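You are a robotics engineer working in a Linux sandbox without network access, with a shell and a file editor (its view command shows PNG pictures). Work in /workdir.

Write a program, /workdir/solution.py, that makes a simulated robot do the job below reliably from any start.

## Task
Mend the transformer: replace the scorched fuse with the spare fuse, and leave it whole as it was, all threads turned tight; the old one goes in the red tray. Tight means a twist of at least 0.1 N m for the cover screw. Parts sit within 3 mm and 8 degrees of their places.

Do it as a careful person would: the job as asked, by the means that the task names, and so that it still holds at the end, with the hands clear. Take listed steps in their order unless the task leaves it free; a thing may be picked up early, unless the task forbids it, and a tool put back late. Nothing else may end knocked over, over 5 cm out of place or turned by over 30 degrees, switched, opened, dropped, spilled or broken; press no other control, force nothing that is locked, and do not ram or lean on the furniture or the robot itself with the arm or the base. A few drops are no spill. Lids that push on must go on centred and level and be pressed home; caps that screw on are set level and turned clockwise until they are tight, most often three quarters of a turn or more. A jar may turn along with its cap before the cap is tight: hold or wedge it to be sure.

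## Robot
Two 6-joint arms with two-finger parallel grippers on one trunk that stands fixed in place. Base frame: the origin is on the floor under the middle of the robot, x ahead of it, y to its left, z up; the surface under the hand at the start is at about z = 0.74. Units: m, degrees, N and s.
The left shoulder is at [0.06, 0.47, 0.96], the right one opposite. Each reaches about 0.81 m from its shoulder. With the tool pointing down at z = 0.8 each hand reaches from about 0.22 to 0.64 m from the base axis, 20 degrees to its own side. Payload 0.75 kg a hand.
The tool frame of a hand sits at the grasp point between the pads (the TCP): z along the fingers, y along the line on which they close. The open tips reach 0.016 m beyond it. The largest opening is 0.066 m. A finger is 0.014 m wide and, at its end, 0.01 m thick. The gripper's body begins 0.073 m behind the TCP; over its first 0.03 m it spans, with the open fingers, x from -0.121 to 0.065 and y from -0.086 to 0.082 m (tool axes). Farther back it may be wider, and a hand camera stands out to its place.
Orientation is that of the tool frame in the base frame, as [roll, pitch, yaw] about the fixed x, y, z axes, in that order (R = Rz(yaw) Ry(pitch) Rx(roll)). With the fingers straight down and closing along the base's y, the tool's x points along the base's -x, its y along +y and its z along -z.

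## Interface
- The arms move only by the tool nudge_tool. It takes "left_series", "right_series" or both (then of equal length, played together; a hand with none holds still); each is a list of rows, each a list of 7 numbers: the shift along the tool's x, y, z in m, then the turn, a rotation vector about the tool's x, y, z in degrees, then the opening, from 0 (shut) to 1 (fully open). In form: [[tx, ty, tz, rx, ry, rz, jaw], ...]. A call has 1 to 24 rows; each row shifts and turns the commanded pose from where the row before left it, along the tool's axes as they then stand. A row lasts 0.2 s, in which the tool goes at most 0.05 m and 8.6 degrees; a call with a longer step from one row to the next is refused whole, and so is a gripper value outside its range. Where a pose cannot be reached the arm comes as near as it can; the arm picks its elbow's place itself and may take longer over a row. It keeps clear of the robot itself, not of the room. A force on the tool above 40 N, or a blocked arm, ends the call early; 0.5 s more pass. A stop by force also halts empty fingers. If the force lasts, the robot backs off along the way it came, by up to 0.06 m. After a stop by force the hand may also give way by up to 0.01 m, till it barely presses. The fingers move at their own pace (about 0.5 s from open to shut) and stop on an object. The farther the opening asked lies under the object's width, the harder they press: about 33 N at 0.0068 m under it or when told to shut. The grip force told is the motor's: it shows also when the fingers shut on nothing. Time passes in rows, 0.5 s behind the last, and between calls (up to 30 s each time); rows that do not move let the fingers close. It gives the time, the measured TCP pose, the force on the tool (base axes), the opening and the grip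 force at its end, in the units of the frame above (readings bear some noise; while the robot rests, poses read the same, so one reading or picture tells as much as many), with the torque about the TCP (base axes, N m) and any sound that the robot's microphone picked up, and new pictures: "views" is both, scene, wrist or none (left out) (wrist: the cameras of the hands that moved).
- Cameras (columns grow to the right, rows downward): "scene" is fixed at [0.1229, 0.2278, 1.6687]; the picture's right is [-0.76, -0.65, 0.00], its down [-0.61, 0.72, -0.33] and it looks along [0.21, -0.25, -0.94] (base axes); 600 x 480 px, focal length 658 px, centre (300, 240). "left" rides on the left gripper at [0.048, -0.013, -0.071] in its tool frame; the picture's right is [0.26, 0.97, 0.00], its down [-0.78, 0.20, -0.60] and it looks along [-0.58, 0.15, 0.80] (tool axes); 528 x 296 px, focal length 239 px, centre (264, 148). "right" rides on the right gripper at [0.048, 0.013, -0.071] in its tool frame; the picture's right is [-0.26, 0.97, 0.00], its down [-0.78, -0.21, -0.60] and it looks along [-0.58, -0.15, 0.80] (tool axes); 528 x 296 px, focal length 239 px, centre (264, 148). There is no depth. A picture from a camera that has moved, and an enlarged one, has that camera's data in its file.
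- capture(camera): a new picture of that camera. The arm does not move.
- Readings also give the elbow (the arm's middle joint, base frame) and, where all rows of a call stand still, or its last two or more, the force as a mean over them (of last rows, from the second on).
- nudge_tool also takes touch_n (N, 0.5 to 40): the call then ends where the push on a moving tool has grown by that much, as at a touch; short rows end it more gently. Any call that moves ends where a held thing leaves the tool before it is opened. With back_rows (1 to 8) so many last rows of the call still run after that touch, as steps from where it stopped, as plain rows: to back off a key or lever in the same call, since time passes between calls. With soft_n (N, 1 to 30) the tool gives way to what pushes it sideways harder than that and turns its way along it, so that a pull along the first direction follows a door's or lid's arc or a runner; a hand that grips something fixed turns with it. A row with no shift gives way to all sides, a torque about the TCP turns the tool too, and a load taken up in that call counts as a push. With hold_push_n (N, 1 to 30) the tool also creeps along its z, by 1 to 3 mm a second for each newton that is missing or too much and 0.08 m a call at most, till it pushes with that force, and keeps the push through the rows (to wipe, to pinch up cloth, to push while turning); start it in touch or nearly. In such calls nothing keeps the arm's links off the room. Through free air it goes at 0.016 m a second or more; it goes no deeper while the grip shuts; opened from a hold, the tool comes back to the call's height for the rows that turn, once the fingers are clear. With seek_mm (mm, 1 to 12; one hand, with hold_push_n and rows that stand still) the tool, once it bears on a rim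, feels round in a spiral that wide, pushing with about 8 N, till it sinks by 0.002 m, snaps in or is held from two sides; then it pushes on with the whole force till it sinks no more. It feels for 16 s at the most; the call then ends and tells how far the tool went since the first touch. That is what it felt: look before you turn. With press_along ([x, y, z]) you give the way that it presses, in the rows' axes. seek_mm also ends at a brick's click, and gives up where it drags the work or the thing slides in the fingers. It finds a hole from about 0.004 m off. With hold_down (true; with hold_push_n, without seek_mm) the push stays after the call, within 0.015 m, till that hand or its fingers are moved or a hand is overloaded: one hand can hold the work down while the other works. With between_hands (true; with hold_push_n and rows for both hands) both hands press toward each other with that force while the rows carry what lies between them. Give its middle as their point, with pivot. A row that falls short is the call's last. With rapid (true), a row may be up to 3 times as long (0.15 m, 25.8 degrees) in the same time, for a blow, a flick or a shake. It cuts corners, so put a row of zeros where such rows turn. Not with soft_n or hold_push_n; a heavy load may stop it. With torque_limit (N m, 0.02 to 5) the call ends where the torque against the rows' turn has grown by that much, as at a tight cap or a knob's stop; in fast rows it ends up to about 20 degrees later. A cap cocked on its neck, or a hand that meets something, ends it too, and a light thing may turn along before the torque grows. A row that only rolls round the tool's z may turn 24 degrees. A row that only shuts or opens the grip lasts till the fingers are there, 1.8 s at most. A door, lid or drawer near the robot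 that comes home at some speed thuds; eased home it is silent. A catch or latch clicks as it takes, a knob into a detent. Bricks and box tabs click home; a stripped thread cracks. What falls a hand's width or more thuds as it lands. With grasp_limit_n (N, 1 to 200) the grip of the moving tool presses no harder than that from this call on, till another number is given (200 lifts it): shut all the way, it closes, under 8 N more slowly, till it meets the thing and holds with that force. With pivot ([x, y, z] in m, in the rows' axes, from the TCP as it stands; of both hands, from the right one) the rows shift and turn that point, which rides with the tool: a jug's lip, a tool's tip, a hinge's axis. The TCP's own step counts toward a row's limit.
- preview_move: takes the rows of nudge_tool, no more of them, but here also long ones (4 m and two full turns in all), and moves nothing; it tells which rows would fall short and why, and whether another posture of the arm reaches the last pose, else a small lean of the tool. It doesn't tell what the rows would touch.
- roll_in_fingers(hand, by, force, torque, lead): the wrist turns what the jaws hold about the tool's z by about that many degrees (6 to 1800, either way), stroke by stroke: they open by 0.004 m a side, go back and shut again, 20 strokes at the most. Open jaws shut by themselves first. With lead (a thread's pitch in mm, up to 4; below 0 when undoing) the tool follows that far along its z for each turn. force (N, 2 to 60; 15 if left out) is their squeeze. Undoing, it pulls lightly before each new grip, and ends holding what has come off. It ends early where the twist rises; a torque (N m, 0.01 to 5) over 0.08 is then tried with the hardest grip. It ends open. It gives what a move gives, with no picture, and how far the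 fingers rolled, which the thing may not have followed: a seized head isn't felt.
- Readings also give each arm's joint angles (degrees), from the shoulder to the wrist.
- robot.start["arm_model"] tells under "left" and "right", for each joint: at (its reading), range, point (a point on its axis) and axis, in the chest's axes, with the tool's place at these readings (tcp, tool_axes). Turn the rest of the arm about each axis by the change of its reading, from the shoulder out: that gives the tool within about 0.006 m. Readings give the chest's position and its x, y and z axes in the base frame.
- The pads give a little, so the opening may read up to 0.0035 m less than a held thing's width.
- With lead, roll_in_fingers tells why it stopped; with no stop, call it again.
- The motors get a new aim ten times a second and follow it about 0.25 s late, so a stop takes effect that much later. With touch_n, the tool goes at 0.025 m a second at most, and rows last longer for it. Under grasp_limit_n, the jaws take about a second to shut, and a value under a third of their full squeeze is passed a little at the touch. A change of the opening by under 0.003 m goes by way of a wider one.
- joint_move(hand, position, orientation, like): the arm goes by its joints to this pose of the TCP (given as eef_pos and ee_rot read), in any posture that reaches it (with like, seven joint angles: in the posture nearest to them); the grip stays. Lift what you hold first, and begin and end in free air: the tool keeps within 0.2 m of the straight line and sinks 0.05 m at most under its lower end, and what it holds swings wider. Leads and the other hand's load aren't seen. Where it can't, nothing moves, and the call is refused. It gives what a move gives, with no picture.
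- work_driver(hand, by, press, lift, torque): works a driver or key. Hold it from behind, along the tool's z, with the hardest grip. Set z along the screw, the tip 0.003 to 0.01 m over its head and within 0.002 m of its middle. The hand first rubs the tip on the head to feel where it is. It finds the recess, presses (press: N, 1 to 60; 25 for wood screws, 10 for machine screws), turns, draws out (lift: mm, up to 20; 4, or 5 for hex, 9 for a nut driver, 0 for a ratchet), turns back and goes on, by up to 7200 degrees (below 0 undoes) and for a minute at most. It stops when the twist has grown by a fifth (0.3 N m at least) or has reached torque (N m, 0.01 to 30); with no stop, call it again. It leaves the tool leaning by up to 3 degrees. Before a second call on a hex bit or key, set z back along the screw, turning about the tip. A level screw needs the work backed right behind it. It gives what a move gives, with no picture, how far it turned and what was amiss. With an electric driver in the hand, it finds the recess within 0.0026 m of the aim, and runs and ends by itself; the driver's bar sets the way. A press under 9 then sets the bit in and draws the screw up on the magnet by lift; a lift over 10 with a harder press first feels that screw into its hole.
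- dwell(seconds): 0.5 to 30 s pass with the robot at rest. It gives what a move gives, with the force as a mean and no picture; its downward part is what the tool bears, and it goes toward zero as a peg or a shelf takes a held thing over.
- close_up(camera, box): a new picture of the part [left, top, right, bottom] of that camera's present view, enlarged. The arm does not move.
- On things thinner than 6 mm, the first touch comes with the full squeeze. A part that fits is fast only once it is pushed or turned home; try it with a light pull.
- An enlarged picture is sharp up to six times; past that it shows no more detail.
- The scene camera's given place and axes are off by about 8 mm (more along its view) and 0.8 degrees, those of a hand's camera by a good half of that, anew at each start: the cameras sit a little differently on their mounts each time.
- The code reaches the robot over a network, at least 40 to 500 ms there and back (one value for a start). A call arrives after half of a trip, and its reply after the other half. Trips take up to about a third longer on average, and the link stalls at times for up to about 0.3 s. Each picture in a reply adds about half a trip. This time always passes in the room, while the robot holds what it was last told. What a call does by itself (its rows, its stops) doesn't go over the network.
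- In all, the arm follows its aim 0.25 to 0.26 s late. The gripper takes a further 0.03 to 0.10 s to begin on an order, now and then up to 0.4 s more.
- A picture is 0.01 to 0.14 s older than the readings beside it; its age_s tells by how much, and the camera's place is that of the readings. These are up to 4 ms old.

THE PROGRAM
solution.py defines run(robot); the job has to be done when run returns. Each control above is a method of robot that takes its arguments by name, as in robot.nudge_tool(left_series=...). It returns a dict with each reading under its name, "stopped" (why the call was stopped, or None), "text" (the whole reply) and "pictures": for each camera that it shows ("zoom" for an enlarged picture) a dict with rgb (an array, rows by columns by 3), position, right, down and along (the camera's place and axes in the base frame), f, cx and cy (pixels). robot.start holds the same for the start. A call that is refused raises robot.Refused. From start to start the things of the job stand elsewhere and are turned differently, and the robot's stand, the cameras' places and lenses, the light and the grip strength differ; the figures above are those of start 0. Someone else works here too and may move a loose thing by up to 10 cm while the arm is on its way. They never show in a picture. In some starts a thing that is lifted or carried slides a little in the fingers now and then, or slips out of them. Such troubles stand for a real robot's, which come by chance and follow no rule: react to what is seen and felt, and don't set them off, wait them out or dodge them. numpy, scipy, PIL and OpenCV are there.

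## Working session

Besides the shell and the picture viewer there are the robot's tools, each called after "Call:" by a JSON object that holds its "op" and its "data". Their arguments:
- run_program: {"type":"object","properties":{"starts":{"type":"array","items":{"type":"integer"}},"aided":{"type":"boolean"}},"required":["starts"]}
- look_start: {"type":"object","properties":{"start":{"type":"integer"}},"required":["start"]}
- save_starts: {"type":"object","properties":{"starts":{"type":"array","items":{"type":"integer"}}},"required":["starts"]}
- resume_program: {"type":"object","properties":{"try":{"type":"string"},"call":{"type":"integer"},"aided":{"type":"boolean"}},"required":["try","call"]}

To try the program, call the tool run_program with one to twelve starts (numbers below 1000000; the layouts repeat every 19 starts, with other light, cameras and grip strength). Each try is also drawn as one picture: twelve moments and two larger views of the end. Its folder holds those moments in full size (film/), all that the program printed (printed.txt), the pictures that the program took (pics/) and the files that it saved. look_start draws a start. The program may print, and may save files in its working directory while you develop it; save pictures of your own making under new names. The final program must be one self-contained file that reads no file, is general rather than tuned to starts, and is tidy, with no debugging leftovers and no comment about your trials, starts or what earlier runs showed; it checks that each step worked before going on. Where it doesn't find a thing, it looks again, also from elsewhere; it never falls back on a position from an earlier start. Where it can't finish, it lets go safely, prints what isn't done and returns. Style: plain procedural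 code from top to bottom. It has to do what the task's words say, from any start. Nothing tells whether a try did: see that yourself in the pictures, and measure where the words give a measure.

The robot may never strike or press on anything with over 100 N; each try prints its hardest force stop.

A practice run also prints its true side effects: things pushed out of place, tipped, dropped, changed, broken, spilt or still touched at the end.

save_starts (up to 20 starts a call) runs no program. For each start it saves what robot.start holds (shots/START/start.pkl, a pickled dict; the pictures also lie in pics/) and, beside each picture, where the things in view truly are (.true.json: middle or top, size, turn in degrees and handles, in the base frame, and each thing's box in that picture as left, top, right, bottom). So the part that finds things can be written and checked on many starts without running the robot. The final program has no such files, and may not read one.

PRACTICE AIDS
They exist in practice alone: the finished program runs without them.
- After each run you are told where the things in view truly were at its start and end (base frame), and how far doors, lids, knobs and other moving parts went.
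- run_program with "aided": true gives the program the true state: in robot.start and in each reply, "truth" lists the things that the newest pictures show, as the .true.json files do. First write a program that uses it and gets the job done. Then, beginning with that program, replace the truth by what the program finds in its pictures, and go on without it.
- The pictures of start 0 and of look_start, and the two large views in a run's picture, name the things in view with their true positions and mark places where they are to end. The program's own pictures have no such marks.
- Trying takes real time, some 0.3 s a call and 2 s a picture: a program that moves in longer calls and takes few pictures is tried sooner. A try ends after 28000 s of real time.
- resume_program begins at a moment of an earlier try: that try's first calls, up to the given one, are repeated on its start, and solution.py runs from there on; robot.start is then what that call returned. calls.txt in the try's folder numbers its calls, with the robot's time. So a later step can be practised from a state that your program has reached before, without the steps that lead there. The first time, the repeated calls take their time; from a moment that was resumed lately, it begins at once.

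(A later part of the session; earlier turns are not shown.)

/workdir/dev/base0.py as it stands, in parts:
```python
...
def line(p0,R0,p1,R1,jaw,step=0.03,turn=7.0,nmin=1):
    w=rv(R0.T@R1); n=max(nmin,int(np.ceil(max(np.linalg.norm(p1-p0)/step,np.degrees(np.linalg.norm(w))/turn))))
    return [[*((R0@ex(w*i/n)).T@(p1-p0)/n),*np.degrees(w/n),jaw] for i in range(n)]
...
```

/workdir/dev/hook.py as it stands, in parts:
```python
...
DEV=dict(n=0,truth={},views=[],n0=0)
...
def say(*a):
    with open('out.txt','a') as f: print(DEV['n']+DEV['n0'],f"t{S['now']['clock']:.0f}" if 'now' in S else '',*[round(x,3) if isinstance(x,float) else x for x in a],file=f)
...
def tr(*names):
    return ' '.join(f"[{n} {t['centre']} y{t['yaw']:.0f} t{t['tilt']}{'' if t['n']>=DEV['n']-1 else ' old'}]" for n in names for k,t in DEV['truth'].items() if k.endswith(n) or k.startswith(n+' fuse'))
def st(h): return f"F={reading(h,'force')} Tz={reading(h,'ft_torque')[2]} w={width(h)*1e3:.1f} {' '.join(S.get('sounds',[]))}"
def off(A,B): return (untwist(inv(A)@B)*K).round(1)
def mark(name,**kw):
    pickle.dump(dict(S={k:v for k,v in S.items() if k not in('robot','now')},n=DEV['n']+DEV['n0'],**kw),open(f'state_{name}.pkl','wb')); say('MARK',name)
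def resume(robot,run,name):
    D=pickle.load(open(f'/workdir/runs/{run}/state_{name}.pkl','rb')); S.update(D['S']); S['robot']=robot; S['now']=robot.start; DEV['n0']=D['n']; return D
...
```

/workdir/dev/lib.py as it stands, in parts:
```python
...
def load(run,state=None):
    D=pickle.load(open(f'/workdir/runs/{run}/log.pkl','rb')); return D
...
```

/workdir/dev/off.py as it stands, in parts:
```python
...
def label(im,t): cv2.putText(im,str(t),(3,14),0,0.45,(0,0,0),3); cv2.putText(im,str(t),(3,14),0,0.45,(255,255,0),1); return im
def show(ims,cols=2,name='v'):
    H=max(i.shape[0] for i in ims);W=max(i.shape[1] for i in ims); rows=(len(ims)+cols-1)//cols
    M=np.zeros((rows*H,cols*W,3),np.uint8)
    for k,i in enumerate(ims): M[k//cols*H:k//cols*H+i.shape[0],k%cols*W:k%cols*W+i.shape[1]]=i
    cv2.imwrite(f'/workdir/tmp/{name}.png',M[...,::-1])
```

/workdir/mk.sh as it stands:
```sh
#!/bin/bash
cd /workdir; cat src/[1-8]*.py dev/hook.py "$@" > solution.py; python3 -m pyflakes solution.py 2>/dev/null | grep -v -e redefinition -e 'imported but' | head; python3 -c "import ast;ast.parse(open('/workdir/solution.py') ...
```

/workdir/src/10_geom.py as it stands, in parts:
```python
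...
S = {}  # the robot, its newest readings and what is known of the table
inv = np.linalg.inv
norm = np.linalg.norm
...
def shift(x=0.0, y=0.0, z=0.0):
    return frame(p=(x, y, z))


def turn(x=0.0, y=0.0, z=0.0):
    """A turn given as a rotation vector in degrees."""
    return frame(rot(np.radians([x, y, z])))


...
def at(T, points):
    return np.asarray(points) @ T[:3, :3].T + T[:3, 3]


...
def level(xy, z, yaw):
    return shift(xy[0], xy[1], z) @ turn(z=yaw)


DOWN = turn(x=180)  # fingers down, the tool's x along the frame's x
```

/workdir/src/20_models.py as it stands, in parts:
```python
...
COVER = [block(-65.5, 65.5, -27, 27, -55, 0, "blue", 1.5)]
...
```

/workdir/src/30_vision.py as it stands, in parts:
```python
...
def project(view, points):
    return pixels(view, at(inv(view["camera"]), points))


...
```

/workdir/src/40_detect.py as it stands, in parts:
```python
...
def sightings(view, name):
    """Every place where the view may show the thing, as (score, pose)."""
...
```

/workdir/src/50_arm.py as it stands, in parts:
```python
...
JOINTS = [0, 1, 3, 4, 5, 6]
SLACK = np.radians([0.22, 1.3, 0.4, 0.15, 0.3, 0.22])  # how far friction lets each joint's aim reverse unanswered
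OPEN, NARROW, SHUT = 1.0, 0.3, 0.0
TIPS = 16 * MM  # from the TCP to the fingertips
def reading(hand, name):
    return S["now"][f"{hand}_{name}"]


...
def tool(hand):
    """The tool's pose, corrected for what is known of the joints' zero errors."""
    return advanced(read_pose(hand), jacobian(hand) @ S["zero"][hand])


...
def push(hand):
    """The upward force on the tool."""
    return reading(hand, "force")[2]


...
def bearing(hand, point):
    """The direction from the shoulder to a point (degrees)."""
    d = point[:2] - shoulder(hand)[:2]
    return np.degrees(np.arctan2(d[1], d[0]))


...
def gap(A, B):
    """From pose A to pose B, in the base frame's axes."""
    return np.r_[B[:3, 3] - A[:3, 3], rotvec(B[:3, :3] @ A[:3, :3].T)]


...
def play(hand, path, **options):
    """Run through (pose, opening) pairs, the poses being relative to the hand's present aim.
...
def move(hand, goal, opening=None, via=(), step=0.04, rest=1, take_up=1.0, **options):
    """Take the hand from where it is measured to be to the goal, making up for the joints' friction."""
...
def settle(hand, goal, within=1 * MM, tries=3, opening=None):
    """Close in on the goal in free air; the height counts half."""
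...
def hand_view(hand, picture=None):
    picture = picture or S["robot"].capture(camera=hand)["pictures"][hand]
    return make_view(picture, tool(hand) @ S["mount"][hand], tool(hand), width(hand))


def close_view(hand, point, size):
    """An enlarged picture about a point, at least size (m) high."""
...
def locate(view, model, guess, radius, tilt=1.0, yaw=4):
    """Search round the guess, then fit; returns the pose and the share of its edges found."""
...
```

```bash
cd /workdir && sed -i 's/SLACK = np.radians(\[0.22, 1.3, 0.4, 0.15, 0.3, 0.22\])/SLACK = np.radians([0.22, 1.65, 0.5, 0.15, 0.3, 0.22])/' src/50_arm.py && cat > dev/f7.py <<'E'
def tail(): return ' | '.join(l for l in S['now']['text'].split('\n') if not l.startswith(('left','right','chest','clock')))[:300]
def arc(a,j,T=np.eye(4),step=22):
    n=int(np.ceil(abs(a)/step)); return [(T@turn(z=a*k/n),j) for k in range(1,n+1)]
@spied
def run(robot):
    D=resume(robot,'023_start4','in6'); h='right'; I=np.eye(4); X=S['base']
    y0=180+bearing(h,X[:3,3])+120
    for i in range(7,12):
        G=lambda z: level(X[:2,3],X[2,3]+TIPS+z,y0)@DOWN
        settle(h,G(0.009),opening=NARROW,tries=1)
        for k in range(4):
            move(h,G(0.0005),step=0.01,take_up=1 if k==0 else 0.5); d=gap(G(0),tool(h)); say(i,'at',off(G(0),tool(h)),st(h))
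            if norm(d[:2])<0.003 and d[2]<0.0013: break
        S['base']=X; mark(f'at{i}')
        play(h,[(I,0.2),(I,SHUT)]); say('  grip',st(h)); j0=reading(h,'joint angles')[6]
        for k in range(6):
            play(h,[(I,SHUT)]*(3 if k==0 else 0)+arc(40,SHUT,step=10)+[(turn(z=40),SHUT)],hold_push_n=6,views='wrist'); say('  turned',reading(h,'joint angles')[6]-j0,(tool(h)[:3,3]-G(0)[:3,3])*1e3,st(h),tr('screw','base'),tail())
            if abs(reading(h,'ft_torque')[2])>0.3: break
        play(h,[(shift(z=-0.0005*push(h)),SHUT),(shift(z=-0.0005*push(h)),NARROW)]+[(shift(z=-0.022),NARROW)]*2+arc(j0-reading(h,'joint angles')[6],NARROW,shift(z=-0.022)),rapid=True,views='wrist'); S['slack'][h][1]=-SLACK[1]/2
        X,q=locate(hand_view(h,S['now']['pictures'][h]),COVER,X,0.003,0.5); close_view(h,at(X,[0,0,0.004]),0.03); say('  back',(tool(h)[:3,3]-G(0)[:3,3])*1e3,tr('screw','base'))
        S['base']=X
E
./mk.sh dev/f7.py
```

```text
(no output)
```

Call:
{"op": "resume_program", "data": {"try": "023_start4", "call": 224, "aided": true}}

```text
start 4: the program ran to its end; ended at 452 s after 58 calls; force stops 0; side effects: none; picture: runs/025_start4/film.png
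truly, at the start (base frame, m): transformer base middle [0.333, -0.075, 0.768], turned -119.0 degrees; blue transformer cover middle [0.34, -0.063, 0.772], turned -119.0 degrees; spare fuse middle [0.277, 0.166, 0.764], turned -92.0 degrees; cover screw middle [0.34, -0.063, 0.796], turned -119.0 degrees; red tray top [0.44, 0.13, 0.744], turned -90.0 degrees; wooden fuse rest middle [0.277, 0.148, 0.751], turned -92.0 degrees; orange screwdriver middle [0.452, -0.318, 0.85], turned -123.0 degrees; red tray middle [0.44, 0.13, 0.752], turned -90.0 degrees; wooden tool stand middle [0.455, -0.314, 0.773], turned -117.0 degrees
truly, at the end (base frame, m): transformer base middle [0.318, -0.081, 0.768], turned -121.0 degrees; blue transformer cover middle [0.325, -0.07, 0.772], turned -121.0 degrees; cover screw middle [0.325, -0.069, 0.796], turned 62.0 degrees; scorched fuse middle [0.43, 0.08, 0.749], turned -128.0 degrees; red tray top [0.427, 0.107, 0.744], turned -97.0 degrees; red tray middle [0.427, 0.107, 0.752], turned -97.0 degrees; wooden fuse rest middle [0.278, 0.149, 0.751], turned -92.0 degrees; wooden tool stand middle [0.455, -0.314, 0.773], turned -117.0 degrees; transformer leaflet middle [0.71, -0.021, 0.873], turned -105.0 degrees
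```

```bash
cd /workdir && cat runs/025_start4/out.txt | sed 's/\[0\.[0-9]*, -0\.[0-9]*, /[/g; s/ t0\]/]/g' | cut -c1-200
```

```text
226 t360 7 at [-0.5 -0.1 -0.6  0.3 -0.1 -0.2] F=[1.6, 1.4, 7.1] Tz=0.03 w=19.6 
226 t360 MARK at7
227 t361   grip F=[1.0, 0.3, 8.4] Tz=0.01 w=9.5 
228 t363   turned 39.2 [-0.55 -0.42  0.5 ] F=[1.2, 0.0, 10.6] Tz=0.15 w=9.5  [screw [0.798] y32] [base [0.768] y-119] 
229 t365   turned 79.3 [-0.65 -0.31  0.49] F=[2.2, 2.6, 11.4] Tz=0.1 w=9.5  [screw [0.798] y-8] [base [0.768] y-119] 
230 t366   turned 119.3 [-0.55 -0.21  0.49] F=[1.9, 1.5, 11.1] Tz=0.09 w=9.5  [screw [0.798] y-48] [base [0.768] y-119] 
231 t368   turned 159.0 [-0.56 -0.31  0.39] F=[-3.6, -5.6, 8.6] Tz=0.1 w=9.5  [screw [0.797] y-88] [base [0.768] y-119] 
232 t370   turned 199.1 [-0.48 -0.31  0.39] F=[2.3, 1.7, 11.8] Tz=0.11 w=9.5  [screw [0.797] y-128] [base [0.768] y-119] 
233 t371   turned 239.0 [-0.69 -0.21  0.48] F=[2.0, 2.3, 10.7] Tz=0.11 w=9.5  [screw [0.797] y-168] [base [0.768] y-119] 
234 t375 locate 0.877 [ 0.7  0.3  0.1 -0.  -0.1  0.3]
235 t375   back [-2.73 -4.56  6.64] [screw [0.797] y-169] [base [0.768] y-119]
237 t378 8 at [ 0.7 -1.1 -1.7  0.1  0.2 -0.1] F=[0.8, -1.3, 2.4] Tz=-0.04 w=19.7 
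238 t379 8 at [ 0.4 -0.9 -0.4  0.1  0.3  0. ] F=[4.8, 7.3, 6.9] Tz=-0.01 w=19.5 
238 t379 MARK at8
239 t380   grip F=[-1.4, -2.4, 3.9] Tz=-0.01 w=9.7 
240 t382   turned 39.0 [-0.11  0.58  0.78] F=[2.2, 3.2, 8.8] Tz=0.12 w=9.7  [screw [0.797] y152] [base [0.768] y-119] 
241 t384   turned 79.1 [-0.12  0.68  0.67] F=[2.3, 3.3, 11.5] Tz=0.07 w=9.7  [screw [0.797] y112] [base [0.768] y-119] 
242 t386   turned 119.1 [-0.02  0.79  0.68] F=[1.9, 1.9, 12.3] Tz=0.12 w=9.7  [screw [0.797] y72] [base [0.768] y-119] 
243 t387   turned 159.3 [-0.03  0.69  0.67] F=[0.9, 1.0, 9.3] Tz=0.13 w=9.7  [screw [0.797] y32] [base [0.768] y-119] 
244 t389   turned 199.3 [-0.12  0.69  0.68] F=[-0.8, -3.3, 8.8] Tz=0.02 w=9.7  [screw [0.797] y-7] [base [0.768] y-119] 
245 t390   turned 239.3 [-0.13  0.79  0.67] F=[2.6, 1.9, 10.3] Tz=0.15 w=9.7  [screw [0.797] y-47] [base [0.768] y-119] 
246 t395 locate 0.875 [-0.1 -0.6 -0.1 -0.1  0.  -0.2]
247 t395   back [-2.16 -4.09  5.74] [screw [0.797] y-51] [base [0.768] y-119]
249 t397 9 at [ 0.3 -2.1 -1.7  0.5  0.3 -0.4] F=[0.6, 0.3, 3.2] Tz=0.06 w=19.4 
250 t398 9 at [-1.  -0.7 -0.6  0.1 -0.1  0. ] F=[-1.8, -4.1, 2.4] Tz=0.02 w=19.9 
250 t398 MARK at9
251 t400   grip F=[2.7, 4.5, 7.0] Tz=0.0 w=9.5 
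252 t402   turned 39.7 [-0.93  1.44  0.59] F=[-1.9, -3.2, 8.6] Tz=0.05 w=9.5  [screw [0.796] y-91] [base [0.768] y-119] 
253 t404   turned 79.4 [0.04 2.15 0.57] F=[2.1, 1.6, 8.6] Tz=0.03 w=9.5  [screw [0.796] y-130] [base [0.768] y-119] 
254 t405   turned 119.4 [1.62 2.05 0.47] F=[1.5, -0.7, 10.0] Tz=0.03 w=9.5  [screw [0.796] y-169] [base [0.768] y-119] 
255 t407   turned 159.3 [2.4  0.73 0.27] F=[0.1, -1.9, 9.1] Tz=0.09 w=9.5  [screw [0.796] y152] [base [0.768] y-119] 
256 t409   turned 199.4 [ 2.42 -0.78  0.5 ] F=[8.7] Tz=0.12 w=9.5  [screw [0.796] y113] [base [0.768] y-119] 
257 t411   turned 239.2 [0.55 0.22 0.51] F=[2.2, 2.2, 5.6] Tz=0.17 w=9.4  [screw [0.796] y97] [base [0.768] y-119] 
258 t414 locate 0.873 [ 1.2  0.7 -0.2  0.   0.  -0.2]
259 t414   back [-3.48 -4.46  6.84] [screw [0.796] y96] [base [0.768] y-119]
261 t417 10 at [-0.5 -2.7 -1.8  0.3 -0.1 -0.2] F=[1.2, 1.7, 4.8] Tz=0.03 w=19.5 
262 t418 10 at [-0.4 -1.  -0.7  0.   0.   0. ] F=[4.3, 7.5, 0.0] Tz=-0.03 w=19.6 
262 t418 MARK at10
263 t419   grip F=[4.0, 6.6, 0.4] Tz=0.03 w=9.6 
264 t422   turned 39.1 [-1.04  1.72  0.73] F=[-3.7, -4.7, 5.0] Tz=0.12 w=9.6  [screw [0.796] y77] [base [0.768] y-119] 
265 t423   turned 79.5 [-0.25  2.35  0.63] F=[-2.4, -2.7, 11.0] Tz=0.12 w=9.6  [screw [0.796] y76] [base [0.768] y-119] 
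266 t425   turned 119.3 [0.61 2.35 0.4 ] F=[-3.2, -3.2, 5.3] Tz=0.13 w=9.6  [screw [0.796] y72] [base [0.768] y-119] 
267 t427   turned 159.2 [4.07 2.06 0.7 ] F=[-1.1, -3.0, 10.2] Tz=0.15 w=9.6  [screw [0.796] y69] [base [0.768] y-119] 
268 t428   turned 199.3 [ 6.92 -2.51  0.44] F=[-1.3, -5.8, 12.1] Tz=0.09 w=9.0  [screw [0.796] y69] [base [0.768] y-119] 
269 t430 STOPPED stopped in row 5 (right hand): the held thing left the tool; the commanded pose is now the measured one
269 t430   turned 232.0 [ 7.72 -5.93  0.78] F=[0.4] Tz=0.04 w=0.0  [screw [0.796] y68] [base [0.768] y-120] stopped in row 5 (right hand): the held thing left the tool; the commanded pose is now the m
270 t434 locate 0.877 [-2.  -2.1  0.2 -0.1 -0.1 -1.2]
271 t434   back [  6.56 -11.43  13.92] [screw [0.796] y68] [base [0.768] y-120]
273 t436 11 at [ 0.2 -0.1 -0.7  0.  -0.1 -0.5] F=[1.9, 2.2, 5.1] Tz=0.09 w=20.2 
273 t436 MARK at11
274 t437   grip F=[0.0, 0.7, 4.9] Tz=-0.03 w=9.6 
275 t440   turned 39.1 [-1.45  1.92  0.57] F=[-3.0, -1.9, 4.2] Tz=0.11 w=9.5  [screw [0.796] y66] [base [0.768] y-120] 
276 t441   turned 79.1 [-0.49  5.38  0.42] F=[-0.6, 2.3, 9.1] Tz=0.1 w=9.6  [screw [0.796] y65] [base [0.768] y-120] 
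277 t443   turned 119.4 [3.76 5.78 0.51] F=[-2.0, -2.0, 8.6] Tz=0.1 w=9.6  [screw [0.796] y64] [base [0.768] y-120] 
278 t445 STOPPED stopped in row 5 (right hand): the held thing left the tool; the commanded pose is now the measured one
278 t445   turned 158.3 [10.03  2.65  0.48] F=[1.2, 1.8, 0.3] Tz=0.03 w=0.1  [screw [0.796] y64] [base [0.768] y-120] stopped in row 5 (right hand): the held thing left the tool; the commanded pose is
279 t446   turned 197.7 [15.14  1.96  0.66] F=[-1.2, -5.2, 12.4] Tz=0.1 w=0.1  [screw [0.796] y64] [base [0.768] y-120] 
280 t448   turned 237.9 [19.18  0.06  0.37] F=[3.4, -0.4, 9.6] Tz=0.02 w=0.1  [screw [0.796] y64] [base [0.768] y-120] 
281 t452 locate 0.497 [ 1.7 -4.5  0.  -0.  -0.1 -0.8]
282 t452   back [14.37 -0.73  6.47] [screw [0.796] y62] [base [0.768] y-121]
```

```bash
cd /workdir && cat > dev/f8.py <<'E'
def tail(): return ' | '.join(l for l in S['now']['text'].split('\n') if not l.startswith(('left','right','chest','clock')))[:140]
def arc(a,j,T=np.eye(4),step=22):
    n=int(np.ceil(abs(a)/step)); return [(T@turn(z=a*k/n),j) for k in range(1,n+1)]
@spied
def run(robot):
    D=resume(robot,'025_start4','at9'); h='right'; I=np.eye(4); X=S['base']
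    y0=180+bearing(h,X[:3,3])+120
    G=lambda z: level(X[:2,3],X[2,3]+TIPS+z,y0)@DOWN
    def land():
        settle(h,G(0.009),opening=NARROW,tries=1)
        for k in range(4):
            move(h,G(0.0005),step=0.01,take_up=1 if k==0 else 0.5); d=gap(G(0),tool(h))
            if norm(d[:2])<0.003 and d[2]<0.0013: break
        say('at',off(G(0),tool(h)),st(h))
    def back():
        nonlocal X
        play(h,[(shift(z=-0.0005*push(h)),SHUT),(shift(z=-0.0005*push(h)),NARROW)]+[(shift(z=-0.022),NARROW)]*2+arc(j0-reading(h,'joint angles')[6],NARROW,shift(z=-0.022)),rapid=True,views='wrist'); S['slack'][h][1]=-SLACK[1]/2
        X,q=locate(hand_view(h,S['now']['pictures'][h]),COVER,X,0.003,0.5)
    def go(a,step,lim):
        j=reading(h,'joint angles')[6]
        play(h,[(I,SHUT)]*2+arc(a,SHUT,step=step),hold_push_n=5,torque_limit=lim,views='wrist'); say('  lim',lim,'step',step,'turned',reading(h,'joint angles')[6]-j,st(h),tr('screw','base'),S['now']['stopped'] is not None)
    j0=reading(h,'joint angles')[6]
    play(h,[(I,0.2),(I,SHUT)])
    for step,lim in ((3,0.05),(3,0.1),(6,0.1),(12,0.1),(12,0.15),(6,0.15)): go(24,step,lim)
    say(DEV['truth']['cover screw'])
    for _ in range(2): go(60,3,0.1)
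    for lim in (0.1,0.15,0.2,0.25,0.3):
        back(); land(); play(h,[(I,0.2),(I,SHUT)]); go(60,3,lim)
E
./mk.sh dev/f8.py
```

```text
(no output)
```

Call:
{"op": "resume_program", "data": {"try": "025_start4", "call": 250, "aided": true}}

```text
start 4: the program ran to its end; ended at 489 s after 35 calls; force stops 0; side effects: trafo screw is still touched; picture: runs/026_start4/film.png
truly, at the start (base frame, m): transformer base middle [0.333, -0.075, 0.768], turned -119.0 degrees; blue transformer cover middle [0.34, -0.063, 0.772], turned -119.0 degrees; spare fuse middle [0.277, 0.166, 0.764], turned -92.0 degrees; cover screw middle [0.34, -0.063, 0.796], turned -119.0 degrees; red tray top [0.44, 0.13, 0.744], turned -90.0 degrees; wooden fuse rest middle [0.277, 0.148, 0.751], turned -92.0 degrees; orange screwdriver middle [0.452, -0.318, 0.85], turned -123.0 degrees; red tray middle [0.44, 0.13, 0.752], turned -90.0 degrees; wooden tool stand middle [0.455, -0.314, 0.773], turned -117.0 degrees
truly, at the end (base frame, m): transformer base middle [0.328, -0.079, 0.768], turned -119.0 degrees; blue transformer cover middle [0.335, -0.068, 0.772], turned -119.0 degrees; cover screw middle [0.335, -0.067, 0.796], turned 67.0 degrees; scorched fuse middle [0.43, 0.08, 0.749], turned -128.0 degrees; red tray top [0.427, 0.107, 0.744], turned -97.0 degrees; red tray middle [0.427, 0.107, 0.752], turned -97.0 degrees; wooden fuse rest middle [0.278, 0.149, 0.751], turned -92.0 degrees; wooden tool stand middle [0.455, -0.314, 0.773], turned -117.0 degrees; transformer leaflet middle [0.71, -0.021, 0.873], turned -105.0 degrees
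```

```bash
cd /workdir && cat runs/026_start4/out.txt | grep -v -e STOPPED -e locate| sed 's/\[0\.[0-9]*, -0\.[0-9]*, /[/g; s/ t0\]/]/g' | cut -c1-400
```

```text
252 t403   lim 0.05 step 3 turned 23.4 F=[-2.2, -3.0, 8.6] Tz=0.03 w=10.0  [screw [0.796] y-74] [base [0.768] y-119] False
253 t407   lim 0.1 step 3 turned 24.0 F=[1.4, 1.0, 8.6] Tz=0.06 w=10.0  [screw [0.796] y-98] [base [0.768] y-119] False
254 t409   lim 0.1 step 6 turned 24.0 F=[-2.9, -5.5, 7.9] Tz=0.08 w=10.0  [screw [0.796] y-122] [base [0.768] y-119] False
255 t411   lim 0.1 step 12 turned 7.7 F=[-3.0, -2.8, -0.7] Tz=0.0 w=10.0  [screw [0.796] y-129] [base [0.768] y-119] True
256 t412   lim 0.15 step 12 turned 23.1 F=[-4.1, -6.4, 13.5] Tz=0.03 w=10.0  [screw [0.796] y-149] [base [0.768] y-119] False
257 t414   lim 0.15 step 6 turned 23.4 F=[-1.9, -5.0, 10.9] Tz=0.11 w=10.0  [screw [0.796] y-173] [base [0.768] y-119] False
257 t414 {'name': 'cover screw', 'centre': [0.796], 'size': [0.011, 0.011, 0.016], 'yaw': -173.0, 'tilt': 0, 'foot_top_z': [0.788, 0.804], 'n': 7}
258 t423   lim 0.1 step 3 turned 57.4 F=[1.2, 2.4, 3.4] Tz=-0.05 w=10.0  [screw [0.796] y130] [base [0.768] y-119] True
259 t429   lim 0.1 step 3 turned 31.5 F=[-1.3, -1.5, 1.5] Tz=-0.06 w=10.0  [screw [0.796] y99] [base [0.768] y-119] True
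262 t435 at [ 0.1 -0.1 -1.  -0.1  0.   0.1] F=[3.3] Tz=-0.01 w=19.6 
264 t439   lim 0.1 step 3 turned 7.4 F=[-1.7, -1.4, 0.2] Tz=-0.03 w=9.4  [screw [0.796] y94] [base [0.768] y-119] True
267 t443 at [-0.2 -0.9 -0.7  0.  -0.3 -0. ] F=[-0.1, 1.0, 7.3] Tz=0.07 w=19.4 
269 t449   lim 0.15 step 3 turned 22.4 F=[-1.5, -2.2, 0.3] Tz=-0.08 w=9.4  [screw [0.796] y82] [base [0.768] y-119] True
272 t453 at [ 0.4  0.3 -0.6 -0.2  0.  -0.2] F=[-2.5, -3.4, 2.4] Tz=-0.02 w=19.5 
274 t462   lim 0.2 step 3 turned 58.9 F=[-1.2, -1.5, 7.1] Tz=0.2 w=9.9  [screw [0.796] y74] [base [0.768] y-119] False
277 t467 at [ 0.   0.5 -0.5  0.1  0.1  0.2] F=[0.5, 1.3, 3.7] Tz=-0.04 w=19.7 
279 t476   lim 0.25 step 3 turned 59.1 F=[-2.5, -1.3, 8.3] Tz=0.1 w=9.6  [screw [0.796] y68] [base [0.768] y-119] False
283 t482 at [-0.5  0.4 -0.7 -0.4 -0.2  0.2] F=[-5.5, -7.2, 2.9] Tz=0.01 w=20.1 
285 t489   lim 0.3 step 3 turned 59.2 F=[-0.5, -1.6, 7.6] Tz=0.11 w=9.2  [screw [0.796] y67] [base [0.768] y-119] False
```

```bash
cd /workdir && cat dev/off.py | head -60; cat > tmp/lay2.py <<'E'
exec(open('/workdir/dev/off.py').read())
A=pickle.load(open('/workdir/tmp/all.pkl','rb'))
print(type(A), list(A)[:3] if isinstance(A,dict) else len(A))
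E
python3 tmp/lay2.py
```

```text
import sys,glob,os,pickle,time
for f in sorted(glob.glob('/workdir/src/[1-7]*.py')): exec(compile(open(f).read(),f,'exec'))
np.set_printoptions(precision=2,suppress=True,linewidth=200)
K=np.array([1e3,1e3,1e3,57.3,57.3,57.3])
def tool_of(st,h): return frame(Rotation.from_euler('xyz',st[h+'_ee_rot'],degrees=True).as_matrix(),st[h+'_eef_pos'])
def scene_cam(p): return frame(Rotation.from_matrix(np.c_[p['right'],p['down'],p['along']]).as_matrix(),p['position'])
def survey_data(run):
    D=pickle.load(open(f'/workdir/runs/{run}/log.pkl','rb')); T=pickle.load(open(f'/workdir/runs/{run}/truth.pkl','rb')); st=D['start']
    cam={h:calibrate([st['pictures'][h]]+[l['reply']['pictures'][h] for l in D['log'][:4] if h in l['reply'].get('pictures',{})],h,st[h+'_gripper_width'])[0] for h in HANDS}
    V=[]
    for i,l in enumerate([dict(reply=st,state=st,tag='start')]+D['log']):
        for k,p in l['reply'].get('pictures',{}).items():
            if k=='scene': v=make_view(p,scene_cam(p))
            else:
                h=l['tag'] if k=='zoom' else k; t=tool_of(l['state'],h); v=make_view(p,t@cam[h],t,l['state'][h+'_gripper_width'])
            v['tag']=l['tag']; v['kind']=k; v['i']=i; V.append(v)
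    return T,V
RUNS=sorted([os.path.basename(r) for r in glob.glob('/workdir/runs/01[567]_*')],key=lambda r:int(r.split('start')[1]))
def draw(v,X,model,s=2,im=None):
    if im is None: im=cv2.resize(v['rgb'],None,fx=s,fy=s,interpolation=cv2.INTER_CUBIC)
    P,N,E=contours(v,X,model)
    for u,e in zip(project(v,at(X,P)),E): cv2.circle(im,tuple(np.round(((u+0.5)*s-0.5)*16).astype(int)),12,(255,0,255) if e[0] else (0,255,0) if e[1] else (0,255,255),-1,cv2.LINE_AA,4)
    return im
def rect(v,X,xr,yr,z,s=8,axes='xy',grid=True):
    gx,gy=np.meshgrid(np.arange(xr[0],xr[1],1/s),np.arange(yr[1],yr[0],-1/s))
    P={'xy':np.dstack([gx,gy,0*gx+z]),'xz':np.dstack([gx,0*gx+z,gy]),'yz':np.dstack([0*gx+z,gx,gy])}[axes]/1e3
    u=project(v,at(X,P)).astype(np.float32)
    im=cv2.remap(v['rgb'],u[...,0],u[...,1],cv2.INTER_CUBIC)
    if not grid: return im
    for x in range(int(np.ceil(xr[0]/5))*5,xr[1],5):
        for y in range(int(np.ceil(yr[0]/5))*5,yr[1],5):
            cv2.circle(im,(int((x-xr[0])*s),int((yr[1]-y)*s)),1,(0,255,0) if x%10==0 and y%10==0 else (0,160,255),-1)
        if x%10==0: cv2.putText(im,str(x),(int((x-xr[0])*s)-6,10),0,0.35,(0,255,0))
    for y in range(int(np.ceil(yr[0]/10))*10,yr[1],10): cv2.putText(im,str(y),(0,int((yr[1]-y)*s)+4),0,0.35,(0,255,0))
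    return im
def label(im,t): cv2.putText(im,str(t),(3,14),0,0.45,(0,0,0),3); cv2.putText(im,str(t),(3,14),0,0.45,(255,255,0),1); return im
def show(ims,cols=2,name='v'):
    H=max(i.shape[0] for i in ims);W=max(i.shape[1] for i in ims); rows=(len(ims)+cols-1)//cols
    M=np.zeros((rows*H,cols*W,3),np.uint8)
    for k,i in enumerate(ims): M[k//cols*H:k//cols*H+i.shape[0],k%cols*W:k%cols*W+i.shape[1]]=i
    cv2.imwrite(f'/workdir/tmp/{name}.png',M[...,::-1])
<class 'dict'> ['016_start19', '016_start20', '016_start21']
```

```bash
cd /workdir && cat > tmp/lay2.py <<'E'
exec(open('/workdir/dev/off.py').read())
A=pickle.load(open('/workdir/tmp/all.pkl','rb'))
ims=[]
def P(p): return (int(150-p[1]*300),int(250-p[0]*300))
def poly(im,c,yaw,x0,x1,y0,y1,col): cv2.polylines(im,[np.array([P(at(level(c,0,yaw),[x,y,0])) for x,y in((x0,y0),(x1,y0),(x1,y1),(x0,y1))])],True,col,1,cv2.LINE_AA)
for r in sorted(A,key=lambda r:int(r.split('start')[1])):
    T=A[r][0]; im=np.full((220,300,3),255,np.uint8)
    g=lambda n:[t for k,t in T.items() if n in k][0]
    c,t,f,s,l=g('blue'),g('red tray'),g('spare'),g('stand'),g('leaflet')
    poly(im,c['centre'],c['yaw'],-.068,.096,-.029,.029,(0,0,255)); poly(im,t['centre'],t['yaw'],-.055,.055,-.04,.04,(255,0,0))
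    poly(im,f['centre'],f['yaw'],-.027,.063,-.02,.02,(150,100,0)); poly(im,s['centre'],s['yaw'],-.04,.04,-.04,.04,(255,150,0))
    poly(im,l['centre'],l['yaw'],-.21,.21,-.096,.096,(0,0,0))
    for sh in (-.47,.47): cv2.circle(im,P((0.06,sh)),int(.58*300),(0,200,0),1,cv2.LINE_AA)
    cv2.line(im,P((0.2,-1)),P((0.2,1)),(180,180,180))
    L=level(l['centre'],0,l['yaw']); d=lambda o:(-at(inv(L),np.r_[o['centre'][:2],0])[1]-0.096)
    print(r[-2:],int(r[-2:])%19,'to leaflet foot: cover %.2f tray %.2f spare %.2f'%(d(c),d(t),d(f)),'stand: screw %.2f tray %.2f spare %.2f'%tuple(norm(np.subtract(o['centre'][:2],s['centre'][:2])) for o in (c,t,f)),'yaws',c['yaw'],t['yaw'],f['yaw'],l['yaw'])
    ims.append(label(im,int(r[-2:])%19))
show(ims,5)
E
python3 tmp/lay2.py
```

```text
19 0 to leaflet foot: cover 0.26 tray 0.15 spare 0.31 stand: screw 0.26 tray 0.20 spare 0.47 yaws -103.0 95.0 -86.0 -91.0
20 1 to leaflet foot: cover 0.30 tray 0.14 spare 0.26 stand: screw 0.30 tray 0.41 spare 0.42 yaws -12.0 -90.0 -97.0 -82.0
21 2 to leaflet foot: cover 0.27 tray 0.21 spare 0.34 stand: screw 0.16 tray 0.24 spare 0.40 yaws -86.0 -18.0 -90.0 -88.0
22 3 to leaflet foot: cover 0.21 tray 0.20 spare 0.30 stand: screw 0.22 tray 0.41 spare 0.48 yaws -126.0 -173.0 -82.0 -97.0
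23 4 to leaflet foot: cover 0.25 tray 0.20 spare 0.37 stand: screw 0.28 tray 0.44 spare 0.51 yaws -119.0 -90.0 -92.0 -105.0Traceback (most recent call last):
  File "/workdir/tmp/lay2.py", line 9, in <module>
    c,t,f,s,l=g('blue'),g('red tray'),g('spare'),g('stand'),g('leaflet')
                                                            ~^^^^^^^^^^^
  File "/workdir/tmp/lay2.py", line 8, in <lambda>
    g=lambda n:[t for k,t in T.items() if n in k][0]
               ~~~~~~~~~~~~~~~~~~~~~~~~~~~~~~~~~~^^^
IndexError: list index out of range
```

View /workdir/tmp/v.png

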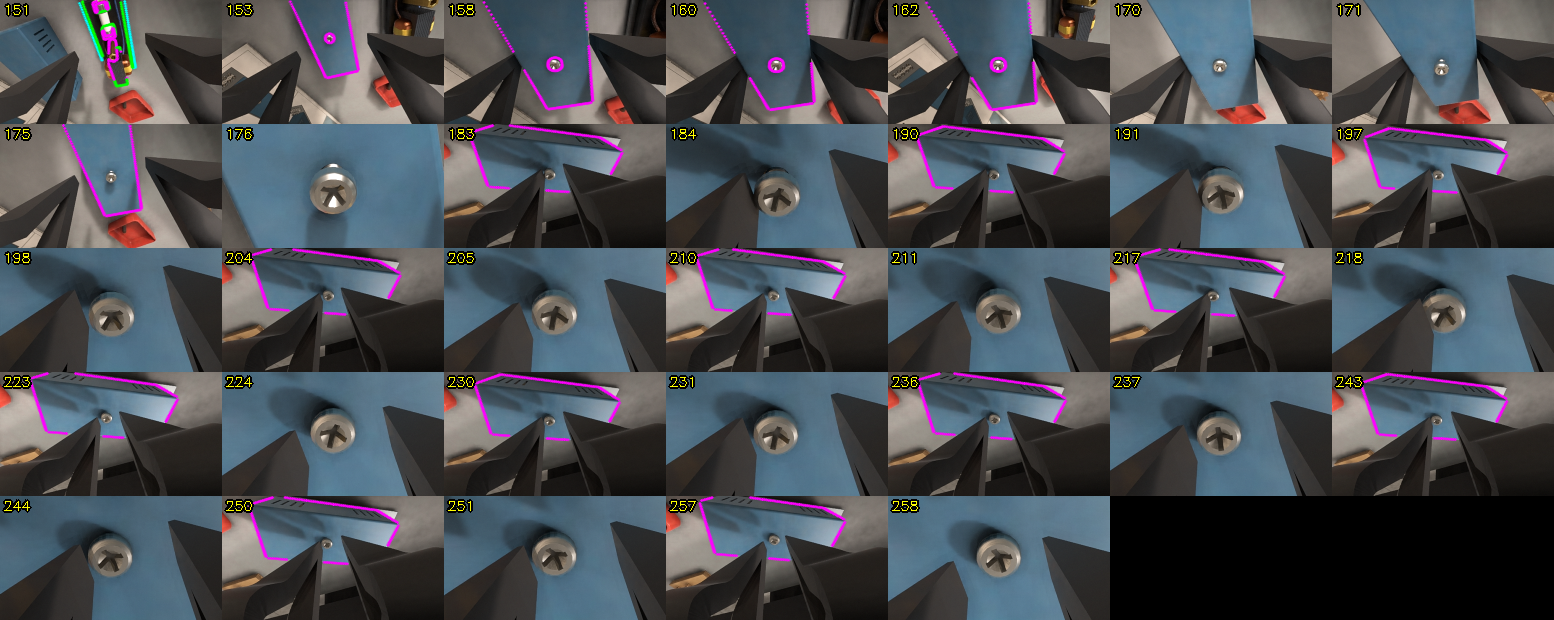

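```bash
cd /workdir && sed -i "s/g=lambda n:\[t for k,t in T.items() if n in k\]\[0\]/g=lambda n:([t for k,t in T.items() if n in k]+[dict(centre=[1,0,0],yaw=-90)])[0]/" tmp/lay2.py && python3 tmp/lay2.py | cut -c1-140
```

```text
19 0 to leaflet foot: cover 0.26 tray 0.15 spare 0.31 stand: screw 0.26 tray 0.20 spare 0.47 yaws -103.0 95.0 -86.0 -91.0
20 1 to leaflet foot: cover 0.30 tray 0.14 spare 0.26 stand: screw 0.30 tray 0.41 spare 0.42 yaws -12.0 -90.0 -97.0 -82.0
21 2 to leaflet foot: cover 0.27 tray 0.21 spare 0.34 stand: screw 0.16 tray 0.24 spare 0.40 yaws -86.0 -18.0 -90.0 -88.0
22 3 to leaflet foot: cover 0.21 tray 0.20 spare 0.30 stand: screw 0.22 tray 0.41 spare 0.48 yaws -126.0 -173.0 -82.0 -97.0
23 4 to leaflet foot: cover 0.25 tray 0.20 spare 0.37 stand: screw 0.28 tray 0.44 spare 0.51 yaws -119.0 -90.0 -92.0 -105.0
24 5 to leaflet foot: cover 0.38 tray 0.36 spare 0.54 stand: screw 0.21 tray 0.41 spare 0.35 yaws -79.0 -90.0 -69.0 -90
25 6 to leaflet foot: cover 0.55 tray 0.45 spare 0.50 stand: screw 0.16 tray 0.23 spare 0.38 yaws -75.0 -19.0 -105.0 -90
26 7 to leaflet foot: cover 0.17 tray 0.16 spare 0.27 stand: screw 0.21 tray 0.38 spare 0.34 yaws -154.0 -90.0 -83.0 -94.0
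27 8 to leaflet foot: cover 0.35 tray 0.23 spare 0.20 stand: screw 0.28 tray 0.24 spare 0.42 yaws -95.0 70.0 -76.0 -85.0
28 9 to leaflet foot: cover 0.25 tray 0.14 spare 0.26 stand: screw 0.21 tray 0.40 spare 0.48 yaws -79.0 -35.0 -105.0 -82.0
29 10 to leaflet foot: cover 0.19 tray 0.16 spare 0.26 stand: screw 0.21 tray 0.36 spare 0.40 yaws -112.0 -88.0 -100.0 -98.0
30 11 to leaflet foot: cover 0.15 tray 0.27 spare 0.21 stand: screw 0.18 tray 0.26 spare 0.38 yaws -116.0 91.0 -98.0 -73.0
31 12 to leaflet foot: cover 0.27 tray 0.16 spare 0.21 stand: screw 0.18 tray 0.26 spare 0.44 yaws -82.0 -117.0 -111.0 -93.0
32 13 to leaflet foot: cover 0.30 tray 0.08 spare 0.31 stand: screw 0.25 tray 0.46 spare 0.47 yaws -72.0 -90.0 -97.0 -77.0
33 14 to leaflet foot: cover 0.14 tray 0.35 spare 0.21 stand: screw 0.22 tray 0.50 spare 0.43 yaws -114.0 -1.0 -84.0 -109.0
34 15 to leaflet foot: cover 0.13 tray 0.10 spare 0.22 stand: screw 0.15 tray 0.29 spare 0.42 yaws -155.0 7.0 -98.0 -83.0
35 16 to leaflet foot: cover 0.26 tray 0.13 spare 0.14 stand: screw 0.22 tray 0.30 spare 0.49 yaws -83.0 -148.0 -110.0 -96.0
36 17 to leaflet foot: cover 0.24 tray 0.13 spare 0.23 stand: screw 0.26 tray 0.47 spare 0.42 yaws -117.0 -108.0 -83.0 -75.0
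37 18 to leaflet foot: cover 0.15 tray 0.18 spare 0.33 stand: screw 0.21 tray 0.39 spare 0.47 yaws -81.0 81.0 -53.0 -98.0
```

View /workdir/tmp/v.png

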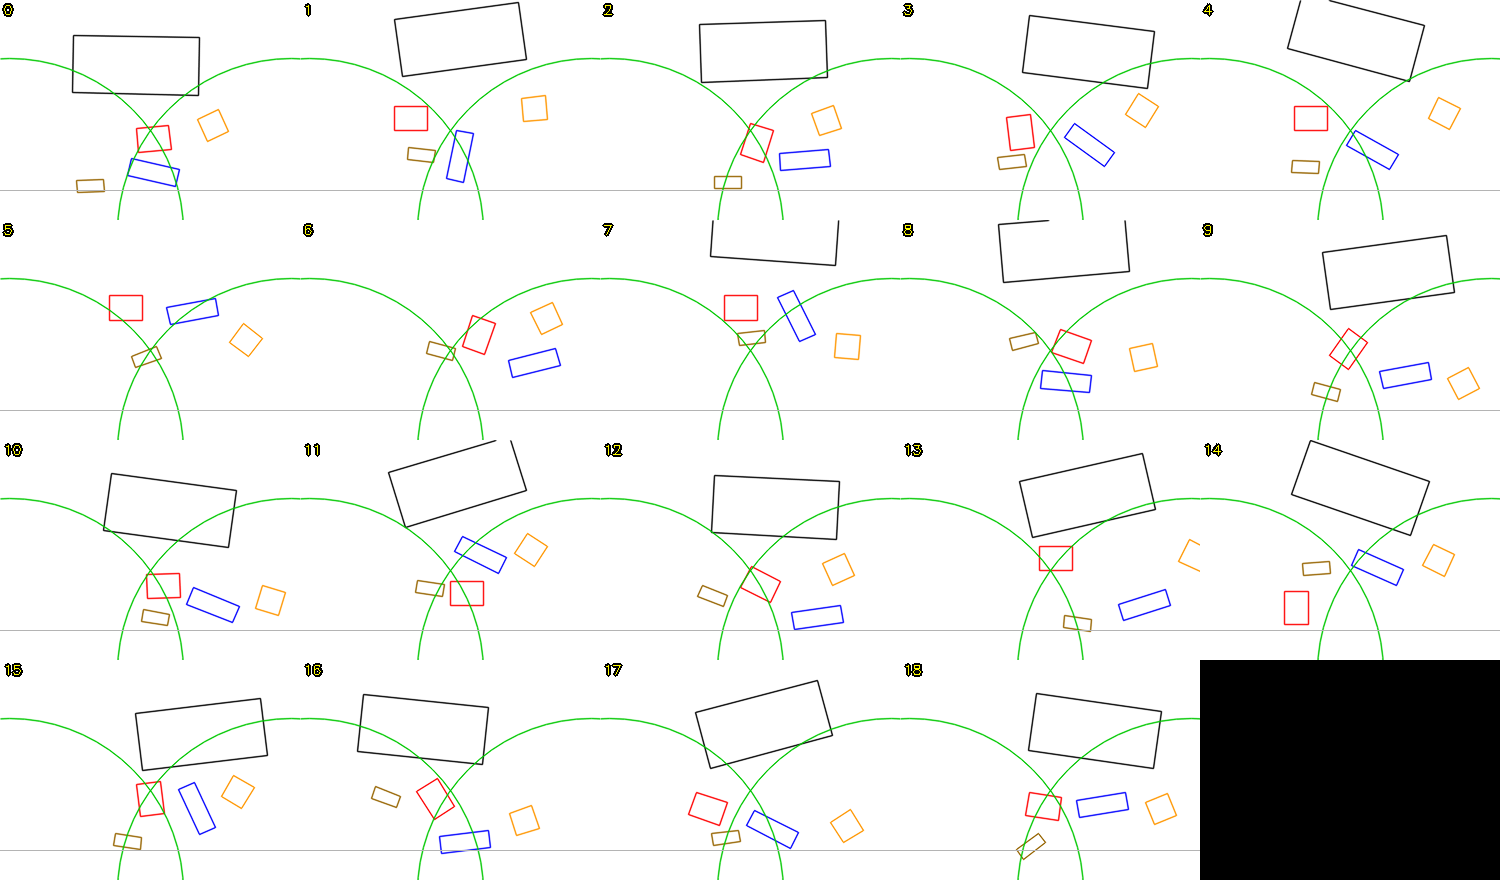

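```bash
cd /workdir && cat > tmp/lay3.py <<'E'
exec(open('/workdir/dev/off.py').read())
A=pickle.load(open('/workdir/tmp/all.pkl','rb'))
ims=[]
gy,gx=np.meshgrid(np.arange(0.4,-0.6,-1/300),np.arange(0.7,0.0,-1/300))
for r in sorted(A,key=lambda r:int(r.split('start')[1])):
    T,V=A[r][:2]; P=np.dstack([gx,gy,0*gx+0.74]); L=[]
    for v in V[:9]:
        u=project(v,P).astype(np.float32); im=cv2.remap(v['colour'],u[...,0],u[...,1],cv2.INTER_LINEAR,borderValue=(np.nan,)*3)
        hid=cv2.remap(v['hidden'],u[...,0],u[...,1],cv2.INTER_NEAREST)>0
        im[hid|(im.mean(2)<0.4)]=np.nan; L.append(im)
    import warnings; warnings.simplefilter('ignore')
    im=(np.nan_to_num(np.nanmedian(L,0))*120).clip(0,255).astype(np.uint8)
    for x in (0.1,0.2,0.3): im[int((0.7-x)*300),::6]=(0,255,0)
    ims.append(label(im,int(r[-2:])%19))
show(ims,5)
E
python3 tmp/lay3.py
```

```text
(no output)
```

View /workdir/tmp/v.png

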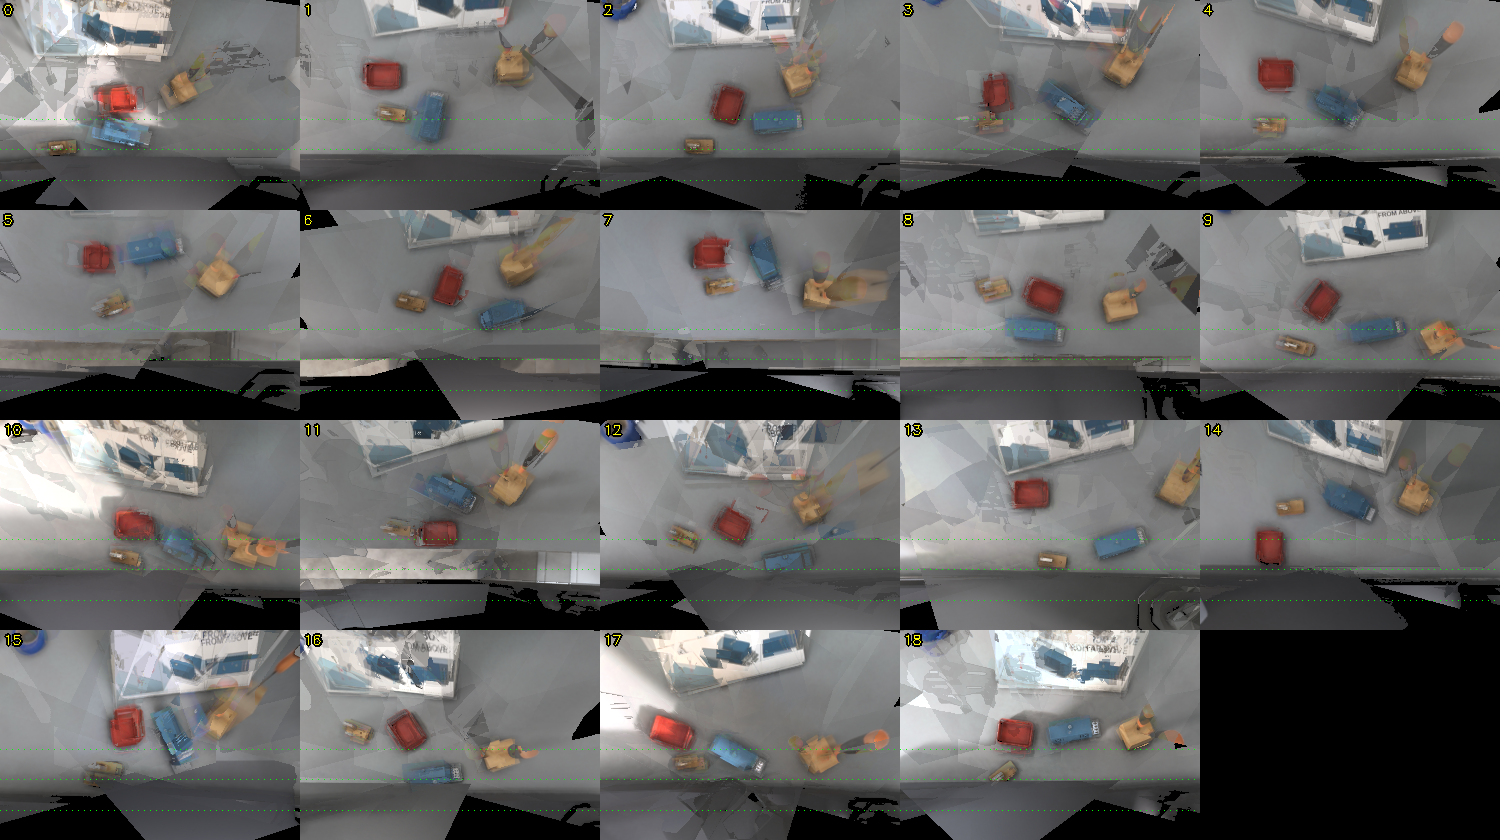

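```bash
cd /workdir && sed -n 5,10p runs/014_start4/out.txt | cut -c1-420; cat dev/e8.py | head -40; cat > tmp/sg.py <<'E'
exec(open('/workdir/dev/off.py').read())
from multiprocessing import Pool
A=pickle.load(open('/workdir/tmp/all.pkl','rb'))
NM={'cover':'blue transformer cover','tray':'red tray','rest':'spare fuse','stand':'wooden tool stand'}
def f(r):
    T,V=A[r][:2]; out={}
    V=[v for v in V if v['i']<=3]
    for n in NM:
        s=[(sc,X,v['kind']) for v in V for sc,X in sightings(v,n)]; b=max(s,key=lambda s:s[0])
        g=[x for x in s if x[0]>0.7*b[0] and norm(x[1][:2,3]-b[1][:2,3])<0.06]
        t=np.array(T[NM[n]]['centre'][:2])
        w=np.array([1/sum(y[2]==x[2] for y in g) for x in g])
        out[n]=(round(b[0],2),len(g),round(norm(b[1][:2,3]-t)*1e3),round(norm(np.mean([x[1][:2,3] for x in g],0)-t)*1e3),round(norm(np.average([x[1][:2,3] for x in g],0,w)-t)*1e3))
    return r,out
with Pool(6) as p:
    R=p.map(f,sorted(A))
a=np.array([[o[n] for n in NM] for r,o in R]); print('min score',a[...,0].min(0),'n',a[...,1].min(0)); print('max err',a[...,2:].max(0).T); print('mean err',a[...,2:].mean(0).T)
E
nproc; OMP_NUM_THREADS=1 python3 tmp/sg.py
```

```text
27 0.004 [ 39.08  -0.48 -15.83] 0.0088 [-3.4, -5.0, 3.0]  [scorched [0.318, -0.097, 0.772] y-119.0 t2 [0.767, 0.777]]
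28 t=151.5 p=[0.3163, -0.0943, 0.7835] r=[176.9, 1.1, -118.6] F=[5.5, 7.2, -11.0] T=[0.28, -0.13, -0.09] w=0.0088 g=28.3 stop=None   [scorched [0.318, -0.098, 0.773] y-119.0 t2 [0.767, 0.778]] [base [0.329, -0.078, 0.769] y-119.0 t0 [0.74, 0.797]]
29 t=153.2 p=[0.3154, -0.095, 0.7946] r=[176.6, 0.8, -118.4] F=[5.0, 5.6, -9.6] T=[0.05, -0.13, 0.0] w=0.0088 g=27.8 stop=None   [scorched [0.317, -0.099, 0.784] y-119.0 t2 [0.778, 0.789]] [base [0.328, -0.079, 0.776] y-119.0 t5 [0.739, 0.812]]
30 t=155.4 p=[0.3175, -0.0909, 0.8274] r=[176.8, 2.3, -118.6] F=[0.8, 1.0, -6.7] T=[0.26, -0.08, -0.07] w=0.0088 g=28.3 stop=None heard: pop  [scorched [0.32, -0.095, 0.816] y-119.0 t2 [0.811, 0.822]] [base [0.326, -0.082, 0.768] y-119.0 t0 [0.74, 0.797]]
30 MARK pulled call 86
32 t=159.3 p=[0.4434, 0.1026, 0.8565] r=[-180.0, 29.6, -123.4] F=[-10.8, -17.2, -0.7] T=[0.27, -0.08, 0.02] w=0.0088 g=27.6 stop=None
def run(robot):
    D=resume(robot,'011_start4','s9',43); X=D['X']; h='right'; J=0.3
    r=S['r']; say(short(h))
    U0=frame(p=[0,0,-0.001*max(0,r[h+'_force'][2]-5)]); U=frame(p=[0,0,-0.04])
    r=play(h,[(U0,0)]*2+[(U0,J)]*2+[(U,J)]*2,views='wrist'); say(tail(r),tr('cover screw'))
    S['play'][h][1]=-BAND[1]/2
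    def G(z,x=0): return frame(down(0),[x,0,z])@frame(p=-PAD)
    move(h,X@G(0.04),jaw=1,rest=2)
    X,cov,q,n=fit([look(h)],COVER,X,[0.003]*3+[0.01]*3); say(q,tr('cover screw'))
    settle(h,X@G(0.022),tol=0.001,tries=2,kappa=0.7,rest=1)
    move(h,X@G(-0.005),rest=2); say(untwist(inv(G(-0.005))@inv(X)@tool(h))*K)
    r=play(h,[(I4,0)]*2,views='wrist'); say(short(h),tr('cover','base'))
    T=tool(h)
    for dz in (0.012,0.035,0.08):
        move(h,frame(p=[0,0,dz])@T,step=0.01,rest=1,views='wrist'); say(short(h),tr('cover','base'))
    mark('up',X=X)
    off=np.array([0.096,-0.053,0])
    move(h,frame(p=off+[0,0,0.08])@T,views='wrist')
    r=move(h,frame(p=off+[0,0,-0.002])@T,step=0.015,rest=2); say(short(h),tr('cover','base'))
    r=play(h,[(I4,1)]*2+[(frame(p=[0,0,-0.04]),1),(frame(p=[0,0,-0.08]),1)],views='wrist'); say(short(h),tr('cover','base'))
    mark('aside',X=X)
    for a,z,x in ((0,0.06,0.03),(0,0.03,0.03),(90,0.05,0.03),(-90,0.05,0.03),(-90,0.05,-0.02)):
        move(h,X@frame(down(a),[x,0,z]),rest=2); look(h); look(h,[132,0,396,148])
        say(tr('fuse','base'))
    save()
2
min score [0.66 0.79 0.73 0.7 ] n [2. 2. 1. 2.]
max err [[29. 31. 32. 29.]
 [21. 27. 30. 28.]
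 [24. 26. 24. 28.]]
mean err [[14.63 13.74 15.11 16.11]
 [11.79 10.42 12.79 14.95]
 [11.95 10.47 12.63 14.26]]
```

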